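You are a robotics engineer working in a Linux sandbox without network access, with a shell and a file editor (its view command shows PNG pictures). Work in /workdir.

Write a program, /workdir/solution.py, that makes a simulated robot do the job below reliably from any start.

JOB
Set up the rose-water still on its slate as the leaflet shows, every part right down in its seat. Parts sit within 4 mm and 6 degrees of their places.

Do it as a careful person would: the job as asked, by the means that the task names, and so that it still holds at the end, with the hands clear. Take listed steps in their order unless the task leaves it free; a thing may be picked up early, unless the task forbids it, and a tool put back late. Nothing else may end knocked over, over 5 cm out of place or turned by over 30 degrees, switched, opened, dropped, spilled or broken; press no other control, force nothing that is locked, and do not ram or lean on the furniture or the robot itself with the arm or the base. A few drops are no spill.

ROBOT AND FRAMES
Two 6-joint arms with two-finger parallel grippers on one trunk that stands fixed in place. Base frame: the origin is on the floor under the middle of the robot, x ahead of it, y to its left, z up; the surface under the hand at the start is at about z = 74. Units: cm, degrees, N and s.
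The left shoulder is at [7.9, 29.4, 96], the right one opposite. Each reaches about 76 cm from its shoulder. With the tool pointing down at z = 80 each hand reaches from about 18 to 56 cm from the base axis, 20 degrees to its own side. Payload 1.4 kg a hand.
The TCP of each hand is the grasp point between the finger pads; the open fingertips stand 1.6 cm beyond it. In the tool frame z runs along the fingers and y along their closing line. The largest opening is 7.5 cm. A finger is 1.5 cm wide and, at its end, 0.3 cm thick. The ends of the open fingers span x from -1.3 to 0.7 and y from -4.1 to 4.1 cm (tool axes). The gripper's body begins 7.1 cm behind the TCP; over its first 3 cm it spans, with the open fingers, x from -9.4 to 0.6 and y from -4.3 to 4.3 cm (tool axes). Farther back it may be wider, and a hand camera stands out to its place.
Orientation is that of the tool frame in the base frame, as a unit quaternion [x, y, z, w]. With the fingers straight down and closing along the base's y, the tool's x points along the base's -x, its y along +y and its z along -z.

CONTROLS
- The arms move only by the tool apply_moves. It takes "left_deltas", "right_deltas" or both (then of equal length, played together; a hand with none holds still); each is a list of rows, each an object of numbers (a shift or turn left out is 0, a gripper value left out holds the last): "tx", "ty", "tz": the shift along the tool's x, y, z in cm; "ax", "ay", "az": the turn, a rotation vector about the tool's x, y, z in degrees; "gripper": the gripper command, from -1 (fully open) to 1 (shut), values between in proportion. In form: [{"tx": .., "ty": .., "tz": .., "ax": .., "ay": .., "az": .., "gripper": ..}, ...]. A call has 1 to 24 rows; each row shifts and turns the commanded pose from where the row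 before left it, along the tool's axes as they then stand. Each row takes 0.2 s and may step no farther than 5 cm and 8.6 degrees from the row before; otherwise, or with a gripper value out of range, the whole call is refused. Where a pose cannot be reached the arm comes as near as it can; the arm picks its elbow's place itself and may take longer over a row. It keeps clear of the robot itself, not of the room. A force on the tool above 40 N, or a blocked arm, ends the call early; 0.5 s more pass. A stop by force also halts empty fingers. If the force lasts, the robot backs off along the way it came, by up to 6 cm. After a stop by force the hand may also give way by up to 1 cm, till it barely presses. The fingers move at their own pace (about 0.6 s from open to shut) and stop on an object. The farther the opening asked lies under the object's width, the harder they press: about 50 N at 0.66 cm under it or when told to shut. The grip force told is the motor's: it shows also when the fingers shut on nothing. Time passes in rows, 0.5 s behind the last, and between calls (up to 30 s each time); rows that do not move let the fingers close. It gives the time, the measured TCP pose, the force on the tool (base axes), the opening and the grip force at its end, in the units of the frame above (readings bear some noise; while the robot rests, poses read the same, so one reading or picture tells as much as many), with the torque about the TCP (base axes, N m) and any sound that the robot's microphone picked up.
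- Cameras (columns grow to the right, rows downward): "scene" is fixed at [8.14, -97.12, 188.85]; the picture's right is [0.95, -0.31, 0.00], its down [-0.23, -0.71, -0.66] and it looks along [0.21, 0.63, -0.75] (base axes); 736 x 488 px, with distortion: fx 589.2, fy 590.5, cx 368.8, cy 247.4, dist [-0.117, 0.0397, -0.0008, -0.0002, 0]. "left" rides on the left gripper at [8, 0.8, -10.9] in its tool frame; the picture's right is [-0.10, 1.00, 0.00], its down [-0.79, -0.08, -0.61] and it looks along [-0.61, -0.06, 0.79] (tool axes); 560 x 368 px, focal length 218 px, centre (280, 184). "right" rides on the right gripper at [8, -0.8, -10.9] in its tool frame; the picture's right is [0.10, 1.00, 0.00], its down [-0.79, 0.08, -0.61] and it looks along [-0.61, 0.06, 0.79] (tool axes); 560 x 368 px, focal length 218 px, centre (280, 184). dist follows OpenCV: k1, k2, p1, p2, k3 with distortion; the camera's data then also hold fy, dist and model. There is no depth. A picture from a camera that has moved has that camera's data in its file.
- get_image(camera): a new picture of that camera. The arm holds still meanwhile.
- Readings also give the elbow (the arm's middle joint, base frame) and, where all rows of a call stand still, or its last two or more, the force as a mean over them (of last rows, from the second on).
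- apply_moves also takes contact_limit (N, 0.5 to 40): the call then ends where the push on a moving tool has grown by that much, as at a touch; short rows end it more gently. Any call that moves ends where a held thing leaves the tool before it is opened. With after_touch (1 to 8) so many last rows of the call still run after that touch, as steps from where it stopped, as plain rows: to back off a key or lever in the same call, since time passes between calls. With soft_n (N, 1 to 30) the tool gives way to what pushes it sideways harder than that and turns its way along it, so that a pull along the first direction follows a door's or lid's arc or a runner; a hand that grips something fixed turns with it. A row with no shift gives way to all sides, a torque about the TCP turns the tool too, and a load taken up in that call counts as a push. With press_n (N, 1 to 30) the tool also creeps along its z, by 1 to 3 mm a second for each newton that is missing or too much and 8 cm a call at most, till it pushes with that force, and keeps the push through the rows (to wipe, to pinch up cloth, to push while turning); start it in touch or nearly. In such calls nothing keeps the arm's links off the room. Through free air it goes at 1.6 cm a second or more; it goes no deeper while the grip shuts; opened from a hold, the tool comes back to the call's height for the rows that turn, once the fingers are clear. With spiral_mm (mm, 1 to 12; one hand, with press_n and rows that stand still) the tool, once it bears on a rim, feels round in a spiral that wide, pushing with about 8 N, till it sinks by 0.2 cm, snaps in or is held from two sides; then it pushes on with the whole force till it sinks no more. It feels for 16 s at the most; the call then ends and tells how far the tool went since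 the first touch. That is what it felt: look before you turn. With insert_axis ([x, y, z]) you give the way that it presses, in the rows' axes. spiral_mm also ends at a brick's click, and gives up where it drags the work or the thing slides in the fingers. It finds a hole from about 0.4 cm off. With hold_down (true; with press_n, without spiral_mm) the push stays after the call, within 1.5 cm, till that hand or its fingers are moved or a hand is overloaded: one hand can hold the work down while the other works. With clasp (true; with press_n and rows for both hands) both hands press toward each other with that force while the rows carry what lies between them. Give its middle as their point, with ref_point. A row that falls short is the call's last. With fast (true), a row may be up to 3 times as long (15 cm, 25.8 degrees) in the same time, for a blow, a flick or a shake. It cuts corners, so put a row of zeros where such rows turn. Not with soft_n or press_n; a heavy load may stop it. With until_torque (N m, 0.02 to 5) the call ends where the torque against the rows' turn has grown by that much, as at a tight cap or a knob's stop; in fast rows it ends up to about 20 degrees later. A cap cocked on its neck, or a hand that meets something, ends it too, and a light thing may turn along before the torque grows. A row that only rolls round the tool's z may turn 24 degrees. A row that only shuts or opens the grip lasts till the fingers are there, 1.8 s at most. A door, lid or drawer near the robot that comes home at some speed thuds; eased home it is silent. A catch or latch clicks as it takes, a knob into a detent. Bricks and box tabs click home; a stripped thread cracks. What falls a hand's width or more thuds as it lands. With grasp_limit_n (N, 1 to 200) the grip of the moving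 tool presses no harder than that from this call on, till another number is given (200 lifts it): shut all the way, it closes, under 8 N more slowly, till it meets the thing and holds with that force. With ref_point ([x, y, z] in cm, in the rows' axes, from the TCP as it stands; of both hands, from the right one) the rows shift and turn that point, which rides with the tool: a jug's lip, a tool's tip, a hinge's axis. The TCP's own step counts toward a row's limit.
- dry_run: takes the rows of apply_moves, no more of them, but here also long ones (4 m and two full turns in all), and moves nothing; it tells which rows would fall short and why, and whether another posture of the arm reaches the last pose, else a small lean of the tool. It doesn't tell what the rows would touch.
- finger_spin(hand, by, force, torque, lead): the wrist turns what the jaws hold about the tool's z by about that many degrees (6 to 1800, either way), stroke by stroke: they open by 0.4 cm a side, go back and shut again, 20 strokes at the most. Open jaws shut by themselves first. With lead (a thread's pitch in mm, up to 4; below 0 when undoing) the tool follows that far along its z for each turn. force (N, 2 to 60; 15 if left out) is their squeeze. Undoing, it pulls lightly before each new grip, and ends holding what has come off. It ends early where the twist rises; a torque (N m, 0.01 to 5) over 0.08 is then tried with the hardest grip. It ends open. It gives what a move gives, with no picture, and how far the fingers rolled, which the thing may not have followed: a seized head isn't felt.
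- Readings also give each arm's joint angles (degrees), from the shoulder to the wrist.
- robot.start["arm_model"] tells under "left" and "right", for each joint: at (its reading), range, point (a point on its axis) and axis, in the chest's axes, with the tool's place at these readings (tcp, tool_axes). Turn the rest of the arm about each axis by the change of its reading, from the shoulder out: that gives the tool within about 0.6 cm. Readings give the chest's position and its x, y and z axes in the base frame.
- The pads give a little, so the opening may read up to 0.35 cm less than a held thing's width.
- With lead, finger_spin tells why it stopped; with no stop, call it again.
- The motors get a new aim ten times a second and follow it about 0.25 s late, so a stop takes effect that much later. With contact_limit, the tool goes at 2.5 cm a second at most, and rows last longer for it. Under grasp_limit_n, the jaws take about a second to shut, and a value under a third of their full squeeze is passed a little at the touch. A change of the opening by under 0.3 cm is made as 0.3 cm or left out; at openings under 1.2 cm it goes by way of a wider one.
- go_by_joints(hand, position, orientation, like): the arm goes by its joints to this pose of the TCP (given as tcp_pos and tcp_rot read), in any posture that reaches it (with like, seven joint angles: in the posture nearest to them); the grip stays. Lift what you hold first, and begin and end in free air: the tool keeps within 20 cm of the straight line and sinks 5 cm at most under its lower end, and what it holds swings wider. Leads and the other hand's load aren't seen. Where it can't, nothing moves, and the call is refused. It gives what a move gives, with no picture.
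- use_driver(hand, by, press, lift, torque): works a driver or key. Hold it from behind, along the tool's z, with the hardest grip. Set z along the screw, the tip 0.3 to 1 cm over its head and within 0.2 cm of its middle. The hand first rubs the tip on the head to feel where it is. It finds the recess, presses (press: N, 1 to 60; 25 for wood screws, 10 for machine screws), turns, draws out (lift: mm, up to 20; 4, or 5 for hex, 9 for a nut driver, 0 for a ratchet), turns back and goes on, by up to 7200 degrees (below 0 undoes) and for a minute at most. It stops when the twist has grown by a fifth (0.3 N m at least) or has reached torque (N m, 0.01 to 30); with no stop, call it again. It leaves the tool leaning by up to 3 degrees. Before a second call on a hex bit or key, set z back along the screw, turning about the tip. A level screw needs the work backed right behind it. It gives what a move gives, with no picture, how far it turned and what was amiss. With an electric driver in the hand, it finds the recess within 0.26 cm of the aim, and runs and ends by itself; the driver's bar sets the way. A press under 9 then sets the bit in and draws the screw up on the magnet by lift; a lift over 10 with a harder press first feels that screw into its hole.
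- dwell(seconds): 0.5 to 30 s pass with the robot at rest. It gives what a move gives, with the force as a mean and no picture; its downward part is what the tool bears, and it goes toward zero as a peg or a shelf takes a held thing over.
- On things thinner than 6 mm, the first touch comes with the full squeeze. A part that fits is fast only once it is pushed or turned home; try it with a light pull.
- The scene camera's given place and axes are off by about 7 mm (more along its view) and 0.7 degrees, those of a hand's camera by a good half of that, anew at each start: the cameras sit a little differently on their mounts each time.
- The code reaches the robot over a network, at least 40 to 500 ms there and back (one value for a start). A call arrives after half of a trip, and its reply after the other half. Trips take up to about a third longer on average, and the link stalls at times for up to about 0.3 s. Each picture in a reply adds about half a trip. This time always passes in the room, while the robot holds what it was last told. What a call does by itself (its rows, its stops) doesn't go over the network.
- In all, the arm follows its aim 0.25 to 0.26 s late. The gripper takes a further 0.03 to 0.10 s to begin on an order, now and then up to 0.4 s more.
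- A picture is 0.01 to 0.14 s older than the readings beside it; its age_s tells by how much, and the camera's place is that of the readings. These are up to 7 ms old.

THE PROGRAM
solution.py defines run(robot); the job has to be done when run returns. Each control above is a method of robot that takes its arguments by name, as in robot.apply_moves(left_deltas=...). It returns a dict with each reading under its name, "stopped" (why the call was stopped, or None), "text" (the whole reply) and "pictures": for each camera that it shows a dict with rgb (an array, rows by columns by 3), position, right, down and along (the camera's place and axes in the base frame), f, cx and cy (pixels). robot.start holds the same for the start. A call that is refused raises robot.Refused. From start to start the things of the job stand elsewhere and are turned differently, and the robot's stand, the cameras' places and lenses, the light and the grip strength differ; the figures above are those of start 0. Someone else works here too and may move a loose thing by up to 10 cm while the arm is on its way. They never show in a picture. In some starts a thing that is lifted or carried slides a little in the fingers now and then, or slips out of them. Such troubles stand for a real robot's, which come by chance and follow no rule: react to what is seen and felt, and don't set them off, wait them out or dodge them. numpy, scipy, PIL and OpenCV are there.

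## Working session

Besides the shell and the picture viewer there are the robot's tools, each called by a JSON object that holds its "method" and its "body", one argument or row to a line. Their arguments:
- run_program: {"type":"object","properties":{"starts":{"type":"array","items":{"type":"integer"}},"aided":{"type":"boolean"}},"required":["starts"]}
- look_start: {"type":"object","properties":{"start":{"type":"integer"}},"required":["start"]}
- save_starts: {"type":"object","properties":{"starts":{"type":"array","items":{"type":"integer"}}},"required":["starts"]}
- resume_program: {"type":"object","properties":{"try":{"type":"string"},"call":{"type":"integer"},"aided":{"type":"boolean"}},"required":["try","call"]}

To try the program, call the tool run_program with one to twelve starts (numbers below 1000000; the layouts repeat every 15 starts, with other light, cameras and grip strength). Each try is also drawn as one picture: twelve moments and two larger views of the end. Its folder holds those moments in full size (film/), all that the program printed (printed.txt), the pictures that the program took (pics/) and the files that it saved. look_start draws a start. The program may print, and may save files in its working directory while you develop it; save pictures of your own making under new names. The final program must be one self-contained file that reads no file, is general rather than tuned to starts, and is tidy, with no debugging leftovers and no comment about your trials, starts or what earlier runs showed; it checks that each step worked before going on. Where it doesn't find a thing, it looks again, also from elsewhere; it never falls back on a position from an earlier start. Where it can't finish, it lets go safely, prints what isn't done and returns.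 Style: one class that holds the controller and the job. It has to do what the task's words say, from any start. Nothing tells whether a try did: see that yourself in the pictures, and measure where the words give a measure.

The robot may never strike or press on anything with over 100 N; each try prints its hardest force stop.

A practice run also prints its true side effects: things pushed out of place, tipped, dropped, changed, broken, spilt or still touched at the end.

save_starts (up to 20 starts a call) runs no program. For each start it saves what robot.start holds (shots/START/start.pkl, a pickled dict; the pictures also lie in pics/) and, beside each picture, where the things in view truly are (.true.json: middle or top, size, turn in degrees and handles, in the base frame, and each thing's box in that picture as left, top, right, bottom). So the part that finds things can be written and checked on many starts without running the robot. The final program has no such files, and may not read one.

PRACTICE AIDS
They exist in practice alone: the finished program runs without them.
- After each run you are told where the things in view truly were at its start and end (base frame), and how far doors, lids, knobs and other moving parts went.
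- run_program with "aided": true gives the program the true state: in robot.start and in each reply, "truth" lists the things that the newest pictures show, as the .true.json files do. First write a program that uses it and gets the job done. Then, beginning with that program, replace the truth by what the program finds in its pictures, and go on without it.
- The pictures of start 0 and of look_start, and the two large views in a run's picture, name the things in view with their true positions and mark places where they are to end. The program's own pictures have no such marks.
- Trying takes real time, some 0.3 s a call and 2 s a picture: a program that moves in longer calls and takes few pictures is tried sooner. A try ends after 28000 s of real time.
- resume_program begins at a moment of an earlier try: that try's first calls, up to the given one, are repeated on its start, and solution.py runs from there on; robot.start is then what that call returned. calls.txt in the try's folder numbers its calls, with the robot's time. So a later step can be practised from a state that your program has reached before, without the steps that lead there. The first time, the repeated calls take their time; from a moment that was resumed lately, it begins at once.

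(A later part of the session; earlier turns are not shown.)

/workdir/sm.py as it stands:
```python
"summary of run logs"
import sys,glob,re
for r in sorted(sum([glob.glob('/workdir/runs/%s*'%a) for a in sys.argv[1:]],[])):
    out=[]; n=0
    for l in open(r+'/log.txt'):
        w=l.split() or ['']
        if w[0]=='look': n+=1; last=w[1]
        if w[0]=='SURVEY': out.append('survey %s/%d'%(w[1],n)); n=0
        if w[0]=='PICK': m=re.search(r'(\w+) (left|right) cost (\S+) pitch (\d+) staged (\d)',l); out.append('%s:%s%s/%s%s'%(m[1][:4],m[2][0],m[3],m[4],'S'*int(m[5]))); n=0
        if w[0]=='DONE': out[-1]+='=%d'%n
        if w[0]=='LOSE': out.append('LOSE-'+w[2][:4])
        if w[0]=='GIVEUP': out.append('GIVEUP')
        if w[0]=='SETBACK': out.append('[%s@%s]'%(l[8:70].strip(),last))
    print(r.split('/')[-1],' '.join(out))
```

{"method": "run_program", "body": {
  "starts": [18,19,20,21,22,23],
  "aided": true
}}

```text
start 18: the program ran to its end; ended at 1481 s after 718 calls; force stops 0; side effects: none; picture: runs/020_start18/film.png
truly, at the start (base frame, cm): spirit burner middle [38.4, 30.8, 75.6], turned -94.0 degrees; wick holder middle [63.3, -12.7, 77.9], turned -89.0 degrees; black stove ring middle [65.4, 35.2, 78.0], turned -88.0 degrees; copper boiler middle [47.7, 62.5, 78.4], turned 159.0 degrees; petal sieve middle [45.1, 40.2, 75.4], turned 127.0 degrees; petal column middle [60.3, 47.9, 76.9], turned 118.0 degrees; copper helmet middle [33.6, 39.9, 77.4], turned -87.0 degrees; receiving bottle middle [36.9, -8.6, 77.3], turned 36.0 degrees; steel drip cone middle [71.1, -21.8, 75.9], turned -108.0 degrees; black tripod middle [50.8, -35.8, 79.9], turned -42.0 degrees; cooler pot middle [49.1, -13.4, 77.8], turned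 -167.0 degrees; cooling coil middle [67.2, -46.8, 78.3], turned -88.0 degrees; vapour pipe middle [36.8, 12.9, 79.7], turned -102.0 degrees; dial thermometer middle [37.0, -19.4, 75.5], turned -143.0 degrees; stepped rest middle [36.8, 12.9, 77.4], turned -102.0 degrees; drilled rest middle [63.4, -22.4, 75.7], turned -89.0 degrees
truly, at the end (base frame, cm): black stove ring middle [54.8, 17.5, 79.8], turned -101.0 degrees; copper boiler middle [54.8, 17.5, 87.2], turned 12.0 degrees; petal column middle [54.8, 17.5, 93.7], turned 76.0 degrees; copper helmet middle [54.9, 17.4, 99.2], turned -128.0 degrees; receiving bottle middle [54.8, 1.5, 79.1], turned 54.0 degrees; steel drip cone middle [54.9, 1.6, 82.5], turned -78.0 degrees; black tripod middle [54.9, 1.5, 81.7], turned 30.0 degrees; cooler pot middle [55.0, 1.5, 90.8], turned -168.0 degrees; cooling coil middle [55.0, 1.5, 91.7], turned 6.0 degrees; vapour pipe middle [54.9, 9.5, 101.5], turned -89.0 degrees; dial thermometer middle [54.8, 17.4, 106.6], turned -93.0 degrees; stepped rest middle [36.7, 13.0, 77.4], turned -102.0 degrees
Setback: the receiving bottle isn't where it was.
Setback: the black tripod won't go into its seat.
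Setback: the cooling coil isn't where it was.
Setback: the dial thermometer isn't where it was.
Giving up: the dial thermometer could not be found.
Not seated: dial thermometer.
CHECK all good looks 308

start 19: the program ran to its end; ended at 866 s after 543 calls; force stops 0; side effects: none; picture: runs/020_start19/film.png
truly, at the start (base frame, cm): spirit burner middle [37.7, 3.2, 75.6], turned -111.0 degrees; wick holder middle [64.8, -35.7, 77.9], turned -93.0 degrees; black stove ring middle [66.6, 18.6, 78.0], turned -88.0 degrees; copper boiler middle [55.3, 39.7, 78.4], turned 41.0 degrees; petal sieve middle [52.6, 22.3, 75.4], turned 173.0 degrees; petal column middle [56.0, 13.7, 76.9], turned -86.0 degrees; copper helmet middle [42.1, 18.6, 77.4], turned 109.0 degrees; receiving bottle middle [47.7, -22.2, 77.3], turned 24.0 degrees; steel drip cone middle [73.5, -15.0, 75.9], turned 73.0 degrees; black tripod middle [48.0, -52.0, 79.9], turned -150.0 degrees; cooler pot middle [53.5, -34.8, 77.8], turned -98.0 degrees; cooling coil middle [38.8, -39.0, 79.9], turned 92.0 degrees; vapour pipe middle [39.5, -18.3, 79.7], turned -82.0 degrees; dial thermometer middle [73.6, -52.5, 75.5], turned 156.0 degrees; stepped rest middle [39.5, -18.3, 77.4], turned -82.0 degrees; drilled rest middle [64.4, -45.4, 75.7], turned -93.0 degrees
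truly, at the end (base frame, cm): spirit burner middle [59.9, -2.4, 77.4], turned -130.0 degrees; black stove ring middle [59.9, -2.5, 79.8], turned -114.0 degrees; copper boiler middle [59.9, -2.5, 87.2], turned 90.0 degrees; petal column middle [59.9, -2.5, 93.7], turned -71.0 degrees; copper helmet middle [60.0, -2.4, 99.2], turned 99.0 degrees; receiving bottle middle [59.8, -18.5, 79.1], turned 23.0 degrees; steel drip cone middle [59.9, -18.5, 82.5], turned 53.0 degrees; black tripod middle [59.8, -18.5, 81.7], turned -90.0 degrees; cooler pot middle [59.8, -18.4, 90.8], turned -71.0 degrees; cooling coil middle [59.8, -18.4, 91.7], turned 118.0 degrees; vapour pipe middle [59.9, -10.4, 101.5], turned -91.0 degrees; dial thermometer middle [60.1, -2.3, 106.6], turned -164.0 degrees; stepped rest middle [39.4, -18.3, 77.4], turned -82.0 degrees; drilled rest middle [64.3, -45.4, 75.7], turned -92.0 degrees
The still is set up.
CHECK ['ther [0.3 0.2 0. ] tilt 0'] looks 234

start 20: the program ran to its end; ended at 910 s after 515 calls; force stops 0; side effects: none; picture: runs/020_start20/film.png
truly, at the start (base frame, cm): spirit burner middle [33.0, 28.2, 75.6], turned -164.0 degrees; wick holder middle [61.8, -32.0, 77.9], turned -90.0 degrees; black stove ring middle [60.4, 14.3, 78.0], turned -122.0 degrees; copper boiler middle [55.1, 41.1, 78.4], turned -120.0 degrees; petal sieve middle [33.0, 7.2, 75.4], turned -18.0 degrees; petal column middle [68.9, -6.4, 76.9], turned 148.0 degrees; copper helmet middle [42.7, 24.2, 77.4], turned 64.0 degrees; receiving bottle middle [35.9, -48.0, 77.3], turned -149.0 degrees; steel drip cone middle [54.0, -29.9, 75.9], turned 106.0 degrees; black tripod middle [49.3, -44.9, 79.9], turned 41.0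 degrees; cooler pot middle [34.5, -32.2, 77.8], turned -82.0 degrees; cooling coil middle [72.4, -41.7, 79.9], turned -94.0 degrees; vapour pipe middle [36.6, -14.6, 79.7], turned -107.0 degrees; dial thermometer middle [69.6, -32.5, 75.5], turned 68.0 degrees; stepped rest middle [36.6, -14.6, 77.4], turned -107.0 degrees; slate base middle [54.8, -10.0, 75.3], turned -90.0 degrees
truly, at the end (base frame, cm): spirit burner middle [54.7, -2.5, 77.4], turned -179.0 degrees; wick holder middle [54.3, -2.6, 79.9], turned -76.0 degrees; black stove ring middle [60.4, 14.4, 78.0], turned -122.0 degrees; copper boiler middle [55.1, 41.1, 78.4], turned -120.0 degrees; petal sieve middle [33.0, 7.2, 75.4], turned -18.0 degrees; petal column middle [68.3, 9.2, 77.0], turned 107.0 degrees; copper helmet middle [42.7, 24.2, 77.4], turned 64.0 degrees; receiving bottle middle [54.8, -18.5, 79.1], turned -101.0 degrees; steel drip cone middle [54.0, -29.9, 75.9], turned 106.0 degrees; black tripod middle [49.3, -44.9, 79.9], turned 41.0 degrees; cooler pot middle [34.5, -32.2, 77.8], turned -82.0 degrees; cooling coil middle [72.4, -41.7, 79.9], turned -94.0 degrees; vapour pipe middle [36.6, -14.6, 79.7], turned -107.0 degrees; dial thermometer middle [69.6, -32.5, 75.5], turned 68.0 degrees; stepped rest middle [36.6, -14.6, 77.4], turned -107.0 degrees; drilled rest middle [61.8, -41.7, 75.7], turned -90.0 degrees
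Setback: the right arm was stopped: stopped in row 6 (right hand): the held thing left the tool; the commanded pose is now the measured one.
Setback: the left arm was stopped: stopped in row 6 (left hand): the held thing left the tool; the commanded pose is now the measured one.
Setback: the receiving bottle won't go into its seat.
Setback: the right arm was stopped: stopped in row 5 (right hand): the held thing left the tool; the commanded pose is now the measured one.
Giving up: the wick holder could not be found.
Not seated: wick holder, steel drip cone, black stove ring, black tripod, copper boiler, cooler pot, petal sieve, cooling coil, petal column, copper helmet, vapour pipe, dial thermometer.
CHECK ['hold [-0.5 -0.1  0. ] tilt 24', 'cone [ -0.8 -11.4  -6.6] tilt 0', 'ring [ 5.6 16.9 -1.8] tilt 0', 'trip [ -5.5 -26.4  -1.8] tilt 0', 'boil [ 0.3 43.6 -8.8] tilt 0', 'pot [-20.3 -13.7 -13. ] tilt 0', 'siev [-21.8   9.7 -15.8] tilt 0', 'coil [ 17.6 -23.2 -11.8] tilt 0', 'colu [ 13.5  11.7 -17.5] tilt 91', 'helm [-12.1  26.7 -21.8] tilt 0', 'pipe [-18.2  -4.1 -21.8] tilt 0', 'ther [ 14.8 -30.  -31. ] tilt 0'] looks 250

start 21: the program ran to its end; ended at 799 s after 501 calls; force stops 0; side effects: none; picture: runs/020_start21/film.png
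truly, at the start (base frame, cm): spirit burner middle [41.7, 10.6, 75.6], turned 176.0 degrees; wick holder middle [61.8, -27.0, 77.9], turned -90.0 degrees; black stove ring middle [59.1, 24.1, 78.0], turned -122.0 degrees; copper boiler middle [40.2, 33.6, 78.4], turned -1.0 degrees; petal sieve middle [60.9, 42.9, 75.4], turned -109.0 degrees; petal column middle [69.3, 5.0, 76.9], turned 83.0 degrees; copper helmet middle [44.1, 19.9, 77.4], turned -91.0 degrees; receiving bottle middle [48.8, -26.0, 77.3], turned 41.0 degrees; steel drip cone middle [70.0, -12.1, 75.9], turned 142.0 degrees; black tripod middle [45.9, -53.9, 79.9], turned 40.0 degrees; cooler pot middle [32.8, -30.5, 77.8], turned 11.0 degrees; cooling coil middle [73.4, -42.5, 79.9], turned 117.0 degrees; vapour pipe middle [34.6, -7.8, 79.7], turned -87.0 degrees; dial thermometer middle [54.8, -36.6, 75.5], turned 32.0 degrees; drilled rest middle [61.8, -36.8, 75.7], turned -90.0 degrees
truly, at the end (base frame, cm): black stove ring middle [54.9, 2.5, 79.8], turned -163.0 degrees; copper boiler middle [55.0, 2.5, 87.2], turned -90.0 degrees; petal column middle [55.1, 2.5, 93.7], turned 115.0 degrees; copper helmet middle [55.1, 2.5, 99.2], turned -112.0 degrees; receiving bottle middle [54.8, -13.4, 79.1], turned 79.0 degrees; steel drip cone middle [54.9, -13.2, 82.5], turned 144.0 degrees; black tripod middle [54.9, -13.5, 81.7], turned 30.0 degrees; cooler pot middle [55.0, -13.5, 90.8], turned 48.0 degrees; cooling coil middle [55.0, -13.5, 91.7], turned 138.0 degrees; vapour pipe middle [55.1, -5.4, 101.5], turned -90.0 degrees; dial thermometer middle [55.2, 2.6, 106.6], turned 72.0 degrees; drilled rest middle [61.7, -36.8, 75.7], turned -90.0 degrees; stepped rest middle [34.5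, -7.8, 77.4], turned -87.0 degrees
Setback: the black stove ring isn't where it was.
The still is set up.
CHECK ['ther [0.4 0.1 0. ] tilt 0'] looks 209

start 22: the program ran to its end; ended at 985 s after 567 calls; force stops 0; side effects: none; picture: runs/020_start22/film.png
truly, at the start (base frame, cm): spirit burner middle [36.0, 17.9, 75.6], turned 101.0 degrees; wick holder middle [61.8, -27.0, 77.9], turned -90.0 degrees; black stove ring middle [62.7, 22.6, 78.0], turned -140.0 degrees; copper boiler middle [48.3, 47.2, 78.4], turned 175.0 degrees; petal sieve middle [48.5, 21.5, 75.4], turned -95.0 degrees; petal column middle [66.9, 42.1, 76.9], turned -106.0 degrees; copper helmet middle [37.7, 31.0, 77.4], turned 159.0 degrees; receiving bottle middle [40.6, -20.1, 77.3], turned -20.0 degrees; steel drip cone middle [70.8, -25.3, 75.9], turned 109.0 degrees; black tripod middle [49.2, -45.7, 79.9], turned 29.0 degrees; cooler pot middle [47.2, -31.6, 77.8], turned -72.0 degrees; cooling coil middle [72.1, -51.0, 79.9], turned 27.0 degrees; vapour pipe middle [35.9, -3.9, 79.7], turned -77.0 degrees; dial thermometer middle [33.4, -33.7, 75.5], turned 46.0 degrees; drilled rest middle [61.8, -36.8, 75.7], turned -90.0 degrees
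truly, at the end (base frame, cm): black stove ring middle [54.8, 2.5, 79.8], turned -161.0 degrees; copper boiler middle [54.7, 2.5, 87.2], turned 91.0 degrees; petal column middle [54.7, 2.5, 93.7], turned -155.0 degrees; copper helmet middle [54.7, 2.6, 99.2], turned 133.0 degrees; receiving bottle middle [54.9, -13.5, 79.1], turned -12.0 degrees; steel drip cone middle [55.0, -13.6, 82.5], turned 130.0 degrees; black tripod middle [54.9, -13.5, 81.7], turned 30.0 degrees; cooler pot middle [55.0, -13.4, 90.8], turned -58.0 degrees; cooling coil middle [55.0, -13.4, 91.7], turned 65.0 degrees; vapour pipe middle [41.0, -1.6, 78.3], turned -85.0 degrees; dial thermometer middle [33.4, -33.7, 75.5], turned 46.0 degrees; drilled rest middle [61.7, -36.7, 75.7], turned -89.0 degrees
Setback: the right hand can't reach there.
Setback: the right arm was stopped: stopped in row 6 (right hand): the held thing left the tool; the commanded pose is now the measured one.
Setback: the vapour pipe isn't where it was.
Setback: the vapour pipe isn't where it was.
Setback: the vapour pipe isn't where it was.
Giving up: the vapour pipe could not be seated.
Not seated: vapour pipe, dial thermometer.
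CHECK ['pipe [-13.8   3.9 -24. ] tilt 98', 'ther [-21.4 -36.2 -31. ] tilt 0'] looks 233

start 23: the program ran to its end; ended at 341 s after 172 calls; force stops 0; side effects: none; picture: runs/020_start23/film.png
truly, at the start (base frame, cm): spirit burner middle [40.0, 17.7, 75.6], turned -115.0 degrees; wick holder middle [73.6, -22.6, 77.9], turned -101.0 degrees; black stove ring middle [69.1, 25.7, 78.0], turned -68.0 degrees; copper boiler middle [52.4, 43.4, 78.4], turned -86.0 degrees; petal sieve middle [53.7, 22.3, 75.4], turned 174.0 degrees; petal column middle [39.8, 42.3, 76.9], turned -164.0 degrees; copper helmet middle [40.2, 27.4, 77.4], turned -82.0 degrees; receiving bottle middle [39.4, -19.1, 77.3], turned 116.0 degrees; steel drip cone middle [76.1, -39.6, 75.3], turned 71.0 degrees; black tripod middle [46.0, -44.9, 79.9], turned 84.0 degrees; cooler pot middle [44.1, -30.1, 77.8], turned -76.0 degrees; cooling coil middle [59.0, -48.0, 79.9], turned -99.0 degrees; vapour pipe middle [40.0, 0.5, 79.7], turned -86.0 degrees; dial thermometer middle [48.5, -10.5, 75.5], turned 76.0 degrees; stepped rest middle [40.0, 0.5, 77.4], turned -86.0 degrees; slate base middle [59.8, 0.0, 75.3], turned -90.0 degrees
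truly, at the end (base frame, cm): spirit burner middle [59.9, 7.5, 77.4], turned -123.0 degrees; wick holder middle [59.9, 7.5, 79.4], turned -69.0 degrees; black stove ring middle [69.1, 25.7, 78.0], turned -68.0 degrees; copper boiler middle [52.4, 43.4, 78.4], turned -86.0 degrees; petal sieve middle [53.7, 22.3, 75.4], turned 174.0 degrees; petal column middle [39.8, 42.3, 76.9], turned -164.0 degrees; copper helmet middle [40.2, 27.4, 77.4], turned -82.0 degrees; receiving bottle middle [59.8, -8.5, 79.1], turned 113.0 degrees; steel drip cone middle [76.1, -39.6, 75.3], turned 71.0 degrees; black tripod middle [46.0, -44.9, 79.9], turned 84.0 degrees; cooler pot middle [44.1, -30.1, 77.8], turned -76.0 degrees; cooling coil middle [59.0, -48.0, 79.9], turned -99.0 degrees; vapour pipe middle [40.0, 0.5, 79.7], turned -86.0 degrees; dial thermometer middle [48.5, -10.5, 75.5], turned 76.0 degrees
Giving up: the steel drip cone could not be found.
Not seated: steel drip cone, black stove ring, black tripod, copper boiler, cooler pot, petal sieve, cooling coil, petal column, copper helmet, vapour pipe, dial thermometer.
CHECK ['cone [ 16.3 -31.1  -8.7] tilt 62', 'ring [ 9.3 18.2 -1.8] tilt 0', 'trip [-13.8 -36.4  -1.8] tilt 0', 'boil [-7.4 35.9 -8.8] tilt 0', 'pot [-15.7 -21.6 -13. ] tilt 0', 'siev [ -6.1  14.8 -15.8] tilt 0', 'coil [ -0.8 -39.5 -11.8] tilt 0', 'colu [-20.   34.8 -16.8] tilt 0', 'helm [-19.6  19.9 -21.8] tilt 0', 'pipe [-19.8   1.  -21.8] tilt 0', 'ther [-11.3 -18.  -31. ] tilt 0'] looks 73
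```

```bash
cd /workdir; python3 sm.py 020; grep -v "^ look [0-9]* [lr]  *$" runs/020_start20/log.txt | cut -c1-175 | head -150
```

```text
020_start18 survey 160/0 burn:l1.1/34=12 bott:l0.5/50 [the receiving bottle isn't where it was@28] LOSE-bott bott:l0.5/44=12 hold:r2.8/49=14 cone:r1.3/50=12 ring:l0.9/40=12 trip:r0.5/35 [the black tripod won't go into its seat@136]=63 boil:l1.8/39=16 pot:r0.9/34=18 siev:l1.4/34=12 coil:r1.0/45S [the cooling coil isn't where it was@199] LOSE-coil coil:r0.1/28S coil:r3.7/34=16 colu:l1.1/39=12 helm:l0.7/35=12 pipe:l0.5/39=12 ther:l0.6/44=14 ther:l0.1/43 [the dial thermometer isn't where it was@279] LOSE-ther GIVEUP
020_start19 survey 162/0 burn:r1.4/44=24 bott:r0.4/45=14 hold:r2.6/49=36 cone:r3.1/54=12 ring:l1.5/44=12 trip:r0.3/35=12 boil:l2.4/54=12 pot:r0.8/29=18 siev:l1.9/50=12 coil:r0.2/51=18 colu:l1.5/54=14 helm:l1.3/60=12 pipe:r0.5/44=12 ther:r5.0/59=12
020_start20 survey 155/0 colu:r1.7/54S [the right arm was stopped: stopped in row 6 (right hand): the@18] LOSE-colu burn:l1.5/39 [the left arm was stopped: stopped in row 6 (left hand): the he@38] LOSE-burn burn:l1.4/34=12 bott:r0.3/40=59 bott:r0.3/40 [the receiving bottle won't go into its seat@182]=84 hold:r2.0/50 [the right arm was stopped: stopped in row 5 (right hand): the@218] LOSE-hold GIVEUP
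020_start21 survey 151/0 burn:l1.1/40=12 bott:r0.3/40=12 hold:r2.0/45=14 cone:r1.4/50=13 ring:l0.6/35 [the black stove ring isn't where it was@69] LOSE-stov ring:l0.6/35=12 trip:r0.4/35=13 boil:l1.6/39=12 pot:r0.6/29=18 siev:l1.7/44=14 coil:r1.4/59=16 colu:l2.9/64=14 helm:l0.8/45=12 pipe:r0.3/40=14 ther:r5.0/60=12
020_start22 survey 147/0 burn:l1.0/39=18 bott:r0.3/39=14 hold:r2.6/55=12 cone:r1.3/45 [the right hand can't reach there@62]=14 ring:l0.8/34=12 trip:r0.3/30=12 boil:l1.5/44=12 pot:r0.5/29=12 siev:l1.4/40=12 coil:r1.5/59=17 colu:l1.2/44=14 helm:l0.8/45=14 pipe:r0.3/44 [the right arm was stopped: stopped in row 6 (right hand): the@180] LOSE-pipe pipe:l0.5/51 [the vapour pipe isn't where it was@186] LOSE-pipe pipe:r0.4/44 [the vapour pipe isn't where it was@192] LOSE-pipe pipe:r0.3/44 [the vapour pipe isn't where it was@212] LOSE-pipe GIVEUP
020_start23 survey 255/14 burn:l1.5/45=12 bott:r0.5/50=12 hold:r3.0/54=21 GIVEUP
SEARCH None False  ['copper boiler', 'cooler pot', 'drilled rest', 'stepped rest', 'vapour pipe', 'copper helmet', 'petal column', 'cooling coil', 'spirit burner', 'petal siev
SEARCH None False  ['vapour pipe', 'copper helmet', 'petal column', 'cooling coil', 'spirit burner', 'petal sieve', 'receiving bottle', 'dial thermometer', 'steel drip cone', 
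SEARCH None False  ['petal sieve', 'dial thermometer', 'steel drip cone', 'wick holder']
SEARCH None False  []
SURVEY 155
PICK petal column right cost 1.7 pitch 54 staged 1 t=53
 look 15 r 0.71/143  true c[68.9, -6.4, 76.9] foot 74.0 tilt 0
  glide err [0.1  0.06 0.18] 0.6 
 look 16 r 0.71/163  true c[68.9, -6.4, 76.9] foot 74.0 tilt 0
  glide err [-0.02 -0.09 -0.01] 0.6 
 look 17 r 0.66/154  true c[68.9, -6.4, 76.9] foot 74.0 tilt 0
  glide err [-0.26 -0.22 -1.27] 1.3 
 look 18 r 0.68/154  true c[68.4, -6.5, 79.4] foot 76.4 tilt 1
 width 5.81 gap 5.94
SET_DOWN petal column [ 42. -62.  74.] [0. 0. 1.]
SETBACK the right arm was stopped: stopped in row 6 (right hand): the held thing left the tool; the commanded pose is now the measured one
LOSE petal column [ 69.05 -17.26  82.24] [68.4, -6.5, 79.4]
SEARCH [ 69.08 -17.25  74.  ] True [] ['petal column']
SEARCH None True [('colu', [64.6, 8.9, 77.1], 91, 0.34, 0.46, True), ('colu', [70.4, 11.2, 77.2], 91, 0.33, 0.42, False), ('colu', [67.8, 8.6, 76.9], 90, 0.32, 0.24, False), (
PICK spirit burner left cost 1.5 pitch 39 staged 0 t=187
 look 36 l 0.56/112  true c[33.0, 28.2, 75.6] foot 74.0 tilt 0
  glide err [-0.35  0.07 -0.38] 0.5 
 look 37 l 0.55/112  true c[33.0, 28.2, 75.6] foot 74.0 tilt 0
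  glide err [ 0.27 -0.11  0.07] 0.7 
 look 38 l 0.57/116  true c[33.0, 28.2, 75.6] foot 74.0 tilt 0
SETBACK the left arm was stopped: stopped in row 6 (left hand): the held thing left the tool; the commanded pose is now the measured one
LOSE spirit burner [33.17 28.62 78.23] [33.0, 28.2, 75.6]
SEARCH [33.12 28.61 74.  ] True [('burn', [33.1, 28.9, 74.1], 0, 0.66, 0.57, True), ('burn', [33.0, 28.8, 76.6], 178, 0.54, 0.45, False), ('burn', [32.1, 26.7, 76.5], 90, 0.48
PICK spirit burner left cost 1.4 pitch 34 staged 0 t=275
 look 43 l 0.53/141  true c[33.9, 28.3, 75.6] foot 74.0 tilt 0
  glide err [-0.04  0.11  0.01] 0.4 
 look 44 l 0.55/134  true c[33.9, 28.3, 75.6] foot 74.0 tilt 0
  glide err [-0.06  0.11  0.07] 0.6 
 look 45 l 0.57/124  true c[33.9, 28.3, 75.6] foot 74.0 tilt 0
  glide err [0.24 0.04 0.11] 0.3 
  glide err [ 0.11  0.11 -0.01] 0.2 
  glide err [0.41 0.03 0.26] 0.6 
 look 46 l 0.62/119  true c[34.3, 28.3, 79.8] foot 78.2 tilt 1
 width 5.3 gap 5.4
INSERT spirit burner
 look 47 l 0.57/118 off [ 0.04 -0.1   3.18] tilt 0.7 true c[54.8, -2.7, 80.4] foot 78.7 tilt 2
 look 48 r 0.55/19 off [ 0.14 -0.16  3.25] tilt 0.6 true c[54.9, -2.7, 80.4] foot 78.7 tilt 2
  glide err [-0.03  0.27 -0.11] 0.8 off [-0.05  0.29  2.09] tilt 0.5
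  glide err [-0.12  0.07 -0.01] 0.7 off [-0.14  0.09  1.29] tilt 0.7
 look 49 l 0.57/118 off [-0.16  0.24  1.25] tilt 0.5 true c[54.7, -2.3, 78.5] foot 76.9 tilt 1 ring:0.23/72
 look 50 r 0.62/18 off [-0.13  0.21  1.24] tilt 0.5 true c[54.7, -2.3, 78.5] foot 76.8 tilt 1
  glide err [0.25 0.07 0.26] 0.4 off [0.26 0.07 1.06] tilt 0.3
  glide err [ 0.   -0.12  0.52] 0.5 off [ 0.01 -0.14  0.22] tilt 0.4
 look 51 l 0.52/101 off [-0.08 -0.01  0.2 ] tilt 0.5 true c[54.8, -2.5, 77.4] foot 75.8 tilt 1
 look 52 r 0.59/11 off [-0.07 -0.02  0.2 ] tilt 0.4 true c[54.8, -2.5, 77.4] foot 75.8 tilt 1
  glide err [0.16 0.   0.65] 0.4 off [ 0.17 -0.01  0.25] tilt 0.4
  glide err [-0.19  0.22 -0.82] 0.6 off [ 0.17 -0.01  0.25] tilt 0.4
 look 53 l 0.57/79 off [ 0.01 -0.05  0.19] tilt 1.4 true c[54.8, -2.6, 77.4] foot 75.8 tilt 0
 look 54 r 0.67/27 off [-0.   -0.04  0.19] tilt 1.4 true c[54.8, -2.6, 77.4] foot 75.8 tilt 0
DONE spirit burner off [-0.   -0.04  0.19] tilt 1.4
PICK receiving bottle right cost 0.3 pitch 40 staged 0 t=326
 look 55 r 0.57/101  true c[35.9, -48.0, 77.3] foot 74.0 tilt 0
  glide err [-0.12  0.08 -0.17] 0.3 
 look 56 r 0.57/105  true c[35.9, -48.0, 77.3] foot 74.0 tilt 0
  glide err [-0.35  0.24 -0.26] 0.7 
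 look 57 r 0.60/104  true c[35.9, -48.0, 77.3] foot 74.0 tilt 0
  glide err [-0.26  0.12 -0.17] 0.4 
  glide err [ 0.12 -0.08  0.07] 0.3 
  glide err [ 0.16 -0.06  0.14] 0.0 
 look 58 r 0.57/107  true c[36.0, -48.2, 81.4] foot 78.1 tilt 1
 width 1.87 gap 1.84
INSERT receiving bottle
 look 59 r 0.49/121 off [0.21 0.35 3.19] tilt 7.6 true c[54.6, -18.3, 82.3] foot 79.0 tilt 1
 look 60 l 0.34/28 off [0.21 0.39 3.19] tilt 7.7 true c[54.7, -18.2, 82.4] foot 79.0 tilt 1
 look 61 l 0.51/27 off [-0.11  0.35  3.4 ] tilt 1.6 true c[54.7, -18.2, 82.4] foot 79.0 tilt 1
  glide err [0.17 0.13 0.13] 0.4 off [0.17 0.17 2.33] tilt 0.3
  glide err [0.1  0.11 0.16] 0.3 off [0.13 0.1  1.45] tilt 0.2
 look 62 r 0.51/122 off [0.45 0.15 1.38] tilt 7.6 true c[54.9, -18.4, 80.4] foot 77.1 tilt 1
 look 63 l 0.38/28 off [0.43 0.15 1.39] tilt 7.5 true c[54.9, -18.4, 80.4] foot 77.1 tilt 1
  glide err [ 0.11 -0.06 -0.01] 0.7 off [ 0.17 -0.1   0.79] tilt 0.6
  glide err [0.28 0.03 0.54] 0.7 off [0.36 0.03 0.23] tilt 0.6
 look 64 r 0.56/122 off [0.28 0.19 0.36] tilt 0.4 true c[55.2, -18.2, 79.4] foot 75.7 tilt 10
 look 65 l 0.35/26 off [0.29 0.2  0.35] tilt 0.3 true c[55.2, -18.2, 79.4] foot 75.7 tilt 10
  glide err [0.84 0.42 0.79] 2.1 off [0.4  0.1  0.31] tilt 1.8
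 look 66 r 0.56/122 off [0.27 0.16 0.38] tilt 1.0 true c[55.2, -18.3, 79.3] foot 75.7 tilt 10
 look 67 l 0.39/30 off [0.29 0.17 0.37] tilt 1.0 true c[55.2, -18.3, 79.3] foot 75.7 tilt 10
  glide err [-0.04  0.04 -0.32] 0.5 off [-0.08  0.04  1.88] tilt 0.4
  glide err [0.12 0.1  0.28] 0.5 off [0.18 0.09 1.57] tilt 0.4
 look 68 r 0.54/123 off [ 0.17 -0.03  1.63] tilt 0.2 true c[55.2, -18.6, 80.6] foot 76.9 tilt 10
 look 69 l 0.34/30 off [ 0.17 -0.03  1.63] tilt 0.2 true c[55.2, -18.6, 80.6] foot 76.9 tilt 10
  glide err [ 0.01 -0.05  0.17] 0.2 off [ 0.02 -0.04  0.97] tilt 0.1
  glide err [0.27 0.04 0.64] 0.7 off [0.34 0.06 0.33] tilt 0.6
 look 70 r 0.55/121 off [0.18 0.03 0.44] tilt 1.1 true c[55.2, -18.5, 79.4] foot 75.6 tilt 13
 look 71 l 0.29/30 off [0.19 0.03 0.44] tilt 1.1 true c[55.2, -18.5, 79.4] foot 75.6 tilt 13 bott:0.29/30
  glide err [0.93 0.17 0.93] 2.1 off [0.46 0.1  0.43] tilt 0.5
 look 72 r 0.54/117 off [0.2  0.04 0.54] tilt 1.8 true c[55.3, -18.4, 79.4] foot 75.6 tilt 14
 look 73 l 0.29/30 off [0.21 0.05 0.54] tilt 1.8 true c[55.3, -18.4, 79.4] foot 75.6 tilt 14 bott:0.29/30
  glide err [0.19 0.09 0.03] 0.3 off [0.23 0.1  2.22] tilt 0.2
  glide err [-0.09 -0.04 -0.  ] 0.3 off [-0.11 -0.03  1.3 ] tilt 0.3
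 look 74 r 0.55/117 off [-0.13  0.04  1.38] tilt 0.9 true c[55.0, -18.4, 80.3] foot 76.5 tilt 13
 look 75 l 0.30/30 off [-0.12  0.05  1.38] tilt 0.9 true c[55.0, -18.4, 80.3] foot 76.5 tilt 13 bott:0.30/30
  glide err [-0.07 -0.08 -0.05] 0.5 off [-0.12 -0.12  0.76] tilt 0.6
  glide err [0.35 0.11 0.67] 1.1 off [0.47 0.13 0.34] tilt 1.0
 look 76 r 0.53/111 off [0.32 0.1  0.47] tilt 1.0 true c[55.4, -18.4, 79.4] foot 75.6 tilt 14
 look 77 l 0.30/30 off [0.33 0.1  0.47] tilt 1.1 true c[55.4, -18.4, 79.4] foot 75.6 tilt 14 bott:0.30/30
  glide err [0.93 0.24 1.03] 2.2 off [0.32 0.07 0.5 ] tilt 0.2
 look 78 r 0.53/111 off [0.25 0.07 0.52] tilt 0.9 true c[55.4, -18.4, 79.4] foot 75.6 tilt 14
 look 79 l 0.28/30 off [0.25 0.07 0.52] tilt 0.9 true c[55.4, -18.4, 79.4] foot 75.6 tilt 14 bott:0.28/30
  glide err [-0.2   0.03 -0.15] 0.6 off [-0.14  0.12  2.07] tilt 0.7
  glide err [-0.03 -0.12 -0.16] 0.1 off [ 0.09 -0.03  1.14] tilt 0.2
 look 80 r 0.51/111 off [0.03 0.12 1.11] tilt 0.7 true c[55.1, -18.3, 80.1] foot 76.2 tilt 13
 look 81 l 0.28/30 off [0.03 0.12 1.11] tilt 0.7 true c[55.1, -18.3, 80.1] foot 76.2 tilt 13 bott:0.28/30
  glide err [0.11 0.03 0.16] 0.2 off [0.26 0.14 0.95] tilt 0.2
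  glide err [0.32 0.07 0.64] 1.0 off [0.56 0.2  0.32] tilt 0.9
 look 82 r 0.49/109 off [0.44 0.21 0.47] tilt 0.9 true c[55.5, -18.3, 79.4] foot 75.6 tilt 15
 look 83 l 0.32/30 off [0.45 0.21 0.46] tilt 0.9 true c[55.5, -18.3, 79.4] foot 75.6 tilt 15 bott:0.32/30
  glide err [0.94 0.11 1.  ] 2.4 off [0.54 0.03 0.47] tilt 0.7
 look 84 r 0.48/108 off [0.42 0.17 0.52] tilt 0.9 true c[55.5, -18.3, 79.4] foot 75.6 tilt 15
 look 85 l 0.28/30 off [0.42 0.17 0.52] tilt 0.9 true c[55.5, -18.3, 79.4] foot 75.6 tilt 15 bott:0.28/30
 look 86 r 0.54/102 off [-0.64 -0.12  0.57] tilt 8.1 true c[55.5, -18.3, 79.4] foot 75.6 tilt 15
 look 87 l 0.21/31 off [-0.64 -0.12  0.57] tilt 8.1 true c[55.5, -18.3, 79.4] foot 75.6 tilt 15 bott:0.21/31
  glide err [-0.04  0.03 -0.04] 0.6 off [-0.27  0.03  2.18] tilt 0.7
  glide err [0.1  0.   0.07] 0.4 off [-0.02  0.01  1.36] tilt 0.2
 look 88 r 0.43/106 off [0.39 0.05 1.59] tilt 3.2 true c[55.7, -18.4, 80.5] foot 77.0 tilt 6
 look 89 l 0.15/31 off [0.4  0.05 1.59] tilt 3.2 true c[55.7, -18.4, 80.5] foot 77.0 tilt 6 bott:0.15/31
 look 90 r 0.48/109 off [0.89 0.12 1.69] tilt 7.9 true c[55.7, -18.4, 80.5] foot 77.0 tilt 6
 look 91 l 0.24/31 off [0.89 0.12 1.7 ] tilt 7.9 true c[55.7, -18.4, 80.5] foot 76.9 tilt 6 bott:0.24/31
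  glide err [0.11 0.   0.09] 0.4 off [-0.01  0.04  0.88] tilt 0.3
  glide err [0.38 0.14 0.8 ] 1.5 off [0.38 0.15 0.46] tilt 1.3
 look 92 r 0.45/107 off [0.34 0.31 0.57] tilt 0.8 true c[55.4, -18.2, 79.4] foot 75.5 tilt 16
 look 93 l 0.29/31 off [0.34 0.31 0.57] tilt 0.8 true c[55.4, -18.2, 79.5] foot 75.5 tilt 16 bott:0.29/31
 look 94 r 0.46/105 off [0.36 0.36 0.43] tilt 3.2 true c[55.4, -18.2, 79.5] foot 75.5 tilt 16
 look 95 l 0.33/31 off [0.36 0.36 0.43] tilt 3.2 true c[55.4, -18.2, 79.5] foot 75.5 tilt 16 bott:0.33/31
  glide err [1.01 0.48 1.16] 3.0 off [0.28 0.12 0.42] tilt 2.4
 look 96 r 0.46/100 off [-0.03  0.17  0.48] tilt 4.1 true c[55.3, -18.3, 79.4] foot 75.6 tilt 15
 look 97 l 0.29/30 off [-0.02  0.17  0.48] tilt 4.1 true c[55.3, -18.3, 79.4] foot 75.6 tilt 15 bott:0.29/30
 look 98 r 0.53/100 off [-0.91  0.1   0.64] tilt 6.9 true c[55.3, -18.3, 79.4] foot 75.6 tilt 15
 look 99 l 0.20/32 off [-0.91  0.1   0.64] tilt 7.0 true c[55.3, -18.3, 79.4] foot 75.6 tilt 15 bott:0.20/32
  glide err [-0.08 -0.13 -0.1 ] 0.4 off [ 0.02 -0.25  2.11] tilt 0.5
  glide err [-0.11  0.02 -0.09] 0.3 off [-0.01 -0.08  1.22] tilt 0.4
 look 100 r 0.48/102 off [ 0.43 -0.02  1.32] tilt 0.9 true c[55.9, -18.4, 80.3] foot 76.6 tilt 9
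 look 101 l 0.14/30 off [ 0.43 -0.02  1.32] tilt 0.9 true c[55.9, -18.4, 80.3] foot 76.6 tilt 9 bott:0.14/30
 look 102 r 0.59/96 off [0.56 0.02 1.38] tilt 7.1 true c[55.9, -18.4, 80.3] foot 76.6 tilt 9
 look 103 l 0.50/27 off [0.66 0.04 1.34] tilt 7.3 true c[55.9, -18.4, 80.3] foot 76.6 tilt 9
  glide err [-0.02  0.    0.05] 0.1 off [ 0.12 -0.09  0.85] tilt 0.1
  glide err [0.27 0.08 0.7 ] 1.3 off [0.56 0.01 0.4 ] tilt 1.1
 look 104 r 0.55/97 off [ 0.53 -0.14  0.55] tilt 0.3 true c[55.3, -18.7, 79.6] foot 76.1 tilt 3
 look 105 l 0.49/27 off [ 0.52 -0.14  0.56] tilt 0.1 true c[55.3, -18.7, 79.6] foot 76.1 tilt 3
  glide err [0.48 0.14 0.76] 1.7 off [-0.01  0.13  0.24] tilt 0.5
 look 106 r 0.47/82 off [-0.05  0.11  0.23] tilt 0.2 true c[54.8, -18.5, 79.3] foot 75.8 tilt 3
 look 107 l 0.46/23 off [-0.05  0.11  0.24] tilt 0.2 true c[54.8, -18.5, 79.3] foot 75.8 tilt 3
  glide err [0.22 0.07 0.21] 0.4 off [0.22 0.23 2.41] tilt 0.2
  glide err [-0.03 -0.02 -0.01] 0.1 off [-0.08  0.13  1.29] tilt 0.2
 look 108 r 0.56/97 off [-0.06  0.32  1.48] tilt 0.4 true c[54.7, -18.1, 80.5] foot 77.0 tilt 3
 look 109 l 0.45/27 off [-0.04  0.32  1.47] tilt 0.5 true c[54.7, -18.1, 80.5] foot 77.0 tilt 3
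```

```bash
cd /workdir && sh -c 'grep -v "^ look [0-9]* [lr]  *$" runs/020_start20/log.txt | grep -A45 "PICK wick" | cut -c1-260 | head -36; echo ======; grep -v "^ look [0-9]* [lr]  *$" runs/020_start22/log.txt | grep -A60 "PICK vapour" | cut -c1-330 | head -62'
```

```text
PICK wick holder right cost 2.0 pitch 50 staged 0 t=650
 look 198 r 0.69/38  true c[61.8, -32.0, 77.9] foot 76.4 tilt 0
  glide err [-0.06 -0.05 -0.03] 0.3 
 look 199 r 0.68/39  true c[61.8, -32.0, 77.9] foot 76.4 tilt 0
  glide err [ 0.02  0.03 -0.01] 0.1 
 look 200 r 0.65/33  true c[61.8, -32.0, 77.9] foot 76.4 tilt 0
  glide err [ 0.05 -0.08 -0.04] 0.1 
 look 201 r 0.65/46  true c[61.8, -32.0, 81.7] foot 80.2 tilt 1
 width 1.99 gap 2.2
INSERT wick holder
 look 202 r 0.62/47 off [-0.09  0.2   3.94] tilt 0.8 true c[54.6, -2.4, 83.5] foot 82.0 tilt 1
 look 203 l 0.39/6 off [-0.21  0.07  3.85] tilt 0.8 true c[54.6, -2.4, 83.4] foot 81.9 tilt 1
 look 204 l 0.41/3 off [-0.21  0.04  4.  ] tilt 0.3 true c[54.6, -2.4, 83.4] foot 81.9 tilt 1
  glide err [-0.17 -0.17 -0.11] 0.6 off [-0.2  -0.17  2.59] tilt 0.8
  glide err [-0.05  0.11  0.03] 0.2 off [-0.05  0.11  1.83] tilt 0.4
 look 205 r 0.64/47 off [-0.12  0.21  1.76] tilt 0.8 true c[54.7, -2.3, 81.2] foot 79.8 tilt 1
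 look 206 l 0.27/6 off [-0.12  0.21  1.76] tilt 0.8 true c[54.7, -2.3, 81.2] foot 79.8 tilt 1
  glide err [-0.03 -0.13 -0.01] 0.2 off [-0.04 -0.12  1.29] tilt 0.4
  glide err [0.25 0.34 0.67] 1.3 off [0.31 0.38 0.87] tilt 1.1
 look 207 r 0.58/47 off [0.4  0.44 0.95] tilt 1.0 true c[55.2, -2.1, 80.4] foot 79.0 tilt 0
 look 208 l 0.27/6 off [0.4  0.44 0.95] tilt 1.0 true c[55.2, -2.1, 80.4] foot 79.0 tilt 0
  glide err [0.79 0.5  0.99] 2.1 off [ 0.28 -0.09  1.01] tilt 2.0
 look 209 r 0.62/48 off [0.23 0.06 1.05] tilt 2.2 true c[54.9, -2.3, 80.4] foot 79.0 tilt 1
 look 210 l 0.30/7 off [0.23 0.07 1.05] tilt 2.2 true c[54.9, -2.3, 80.4] foot 79.0 tilt 1
  glide err [ 0.1   0.06 -0.07] 0.3 off [0.11 0.05 2.63] tilt 0.1
  glide err [0.1  0.05 0.09] 0.4 off [0.11 0.07 1.89] tilt 0.4
 look 211 r 0.55/49 off [0.14 0.15 1.98] tilt 0.3 true c[55.0, -2.4, 81.5] foot 80.0 tilt 1
 look 212 l 0.32/6 off [0.14 0.15 1.98] tilt 0.3 true c[55.0, -2.4, 81.5] foot 80.0 tilt 1
  glide err [ 0.13 -0.03  0.1 ] 0.5 off [ 0.14 -0.    1.4 ] tilt 0.5
  glide err [0.09 0.14 0.58] 0.2 off [0.09 0.15 0.78] tilt 0.3
 look 213 r 0.59/49 off [0.03 0.14 0.87] tilt 0.8 true c[55.0, -2.3, 80.4] foot 78.9 tilt 1
 look 214 l 0.26/6 off [0.03 0.14 0.87] tilt 0.8 true c[55.0, -2.3, 80.4] foot 78.9 tilt 2
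  glide err [0.33 0.19 0.68] 1.3 off [ 0.2  -0.28  0.68] tilt 0.6
 look 215 r 0.51/43 off [ 0.04 -0.18  0.73] tilt 1.8 true c[54.9, -2.4, 80.1] foot 78.5 tilt 9
 look 216 l 0.26/6 off [ 0.04 -0.17  0.73] tilt 1.8 true c[54.9, -2.4, 80.1] foot 78.5 tilt 9
  glide err [-0.2   0.04 -0.05] 0.5 off [-0.23  0.04  2.65] tilt 0.7
======
PICK vapour pipe right cost 0.3 pitch 44 staged 0 t=638
 look 178 r 0.72/92  true c[35.9, -3.9, 79.7] foot 74.6 tilt 0
  glide err [ 0.11 -0.16 -0.19] 0.3 
 look 179 r 0.75/109  true c[35.9, -3.9, 79.7] foot 74.6 tilt 0
  glide err [0.07 0.04 0.01] 0.3 
 look 180 r 0.76/99  true c[35.9, -3.9, 79.7] foot 74.6 tilt 0
  glide err [0.06 0.17 0.22] 0.3 
  glide err [-0.01 -0.09 -0.09] 0.2 
SETBACK the right arm was stopped: stopped in row 6 (right hand): the held thing left the tool; the commanded pose is now the measured one
LOSE vapour pipe [36.69 -3.73 79.22] [35.9, -3.9, 79.7]
SEARCH [36.63 -3.8  74.  ] True [('pipe', [37.4, -0.3, 74.3], 0, 0.4, 0.39, True), ('pipe', [48.6, -1.7, 74.8], 89, 0.24, 0.33, False), ('pipe', [39.8, -15.4, 74.8], 89, 0.24, 0.15, False), ('pipe', [41.3, -0.6, 74.9], 89, 0.23, 0.19, False), ('pipe', [30.6, -9.5, 74.6], 90, 0.21, 0.08, False), ('pipe', [43.4, -0.8, 74.8], 90, 0
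PICK vapour pipe left cost 0.5 pitch 51 staged 0 t=690
 look 185 l 0.04/66  true c[41.0, -1.6, 78.3] foot 72.4 tilt 98 pipe:0.04/66
 look 186 l 0.03/62  true c[41.0, -1.6, 78.3] foot 72.4 tilt 98 pipe:0.03/62
  glide err [ 0.11  0.03 -0.09] 0.3 
SETBACK the vapour pipe isn't where it was
LOSE vapour pipe [37.37 -0.31 74.26] [41.0, -1.6, 78.3]
SEARCH [37.39 -0.38 74.  ] True [('pipe', [38.6, -2.2, 74.2], 0, 0.4, 0.34, True), ('pipe', [46.5, -0.5, 74.7], 89, 0.22, 0.39, False), ('pipe', [32.7, -9.9, 74.7], 90, 0.22, 0.12, False), ('pipe', [42.1, -0.0, 74.9], 90, 0.21, 0.12, False), ('pipe', [44.3, 2.7, 74.8], 89, 0.21, 0.11, False), ('pipe', [34.6, -13.8, 74.7], 90, 0.
PICK vapour pipe right cost 0.4 pitch 44 staged 0 t=745
 look 191 r 0.12/103  true c[41.0, -1.6, 78.3] foot 72.4 tilt 98 pipe:0.12/103
 look 192 r 0.11/112  true c[41.0, -1.6, 78.3] foot 72.4 tilt 98 pipe:0.11/112
  glide err [-0.    0.19  0.5 ] 0.9 
SETBACK the vapour pipe isn't where it was
LOSE vapour pipe [38.61 -2.21 74.22] [41.0, -1.6, 78.3]
SEARCH [38.61 -2.28 74.  ] True [('pipe', [37.4, -2.3, 74.5], 0, 0.4, 0.28, False), ('pipe', [40.0, -15.8, 74.9], 89, 0.19, 0.14, False), ('pipe', [46.5, -0.6, 74.8], 89, 0.19, 0.31, False), ('pipe', [44.4, 1.7, 74.8], 89, 0.18, 0.12, False), ('pipe', [32.3, 0.6, 74.8], 90, 0.18, 0.07, False), ('pipe', [42.0, 0.2, 74.8], 89, 0.1
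SEARCH None True [('pipe', [37.6, -2.3, 74.6], 0, 0.4, 0.33, True), ('pipe', [40.3, 0.5, 74.8], 89, 0.23, 0.22, False), ('pipe', [40.3, -15.7, 75.0], 89, 0.21, 0.12, False), ('pipe', [66.3, 63.2, 74.8], 90, 0.21, 0.1, False), ('pipe', [65.2, 63.4, 74.8], 90, 0.2, 0.11, False), ('pipe', [44.4, 1.5, 74.7], 90, 0.2, 0.15, False)] [
PICK vapour pipe right cost 0.3 pitch 44 staged 0 t=853
 look 211 r 0.06/114  true c[41.0, -1.6, 78.3] foot 72.4 tilt 98 pipe:0.06/114
 look 212 r 0.32/87  true c[41.0, -1.6, 78.3] foot 72.4 tilt 98 pipe:0.32/87
  glide err [0.03 0.29 0.15] 0.9 
SETBACK the vapour pipe isn't where it was
LOSE vapour pipe [36.21 -2.62 74.61] [41.0, -1.6, 78.3]
SEARCH [36.19 -2.63 74.  ] True [('pipe', [37.3, -1.3, 74.4], 0, 0.4, 0.31, False), ('pipe', [39.9, -15.8, 74.9], 89, 0.23, 0.16, False), ('pipe', [44.4, 1.7, 74.7], 90, 0.22, 0.15, False), ('pipe', [30.8, -10.0, 74.5], 90, 0.22, 0.07, False), ('pipe', [41.4, 0.4, 74.9], 89, 0.21, 0.25, False), ('pipe', [31.7, -0.4, 74.8], 89, 0
SEARCH None True [('pipe', [37.7, -1.3, 74.5], 0, 0.4, 0.3, False), ('pipe', [41.2, 0.6, 75.1], 89, 0.23, 0.33, False), ('pipe', [40.7, -16.2, 75.0], 89, 0.21, 0.15, False), ('pipe', [66.5, 63.0, 74.8], 89, 0.21, 0.11, False), ('pipe', [44.5, 2.0, 74.7], 89, 0.2, 0.15, False), ('pipe', [65.2, 63.4, 74.7], 90, 0.19, 0.11, False)]
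SEARCH [37.72 -1.3  74.49] True [('pipe', [37.3, 0.2, 74.4], 0, 0.4, 0.32, False), ('pipe', [41.4, 0.4, 74.9], 89, 0.22, 0.25, False), ('pipe', [30.7, -9.7, 74.7], 90, 0.21, 0.07, False), ('pipe', [39.9, -15.6, 74.9], 89, 0.21, 0.15, False), ('pipe', [47.4, -0.8, 74.8], 90, 0.21, 0.34, True), ('pipe', [32.1, 0.4, 74.8], 90, 0.21
GIVEUP Traceback (most recent call last):
  File "/workdir/devjob.py", line 22, in move
    try: super().move(th,early)
         ~~~~~~~~~~~~^^^^^^^^^^
  File "/workdir/still.py", line 1730, in move
    raise Setback(f'the {thing.name} could not be {"found" if thing.T is None else "seated"}')
still.Setback: the vapour pipe could not be seated
```

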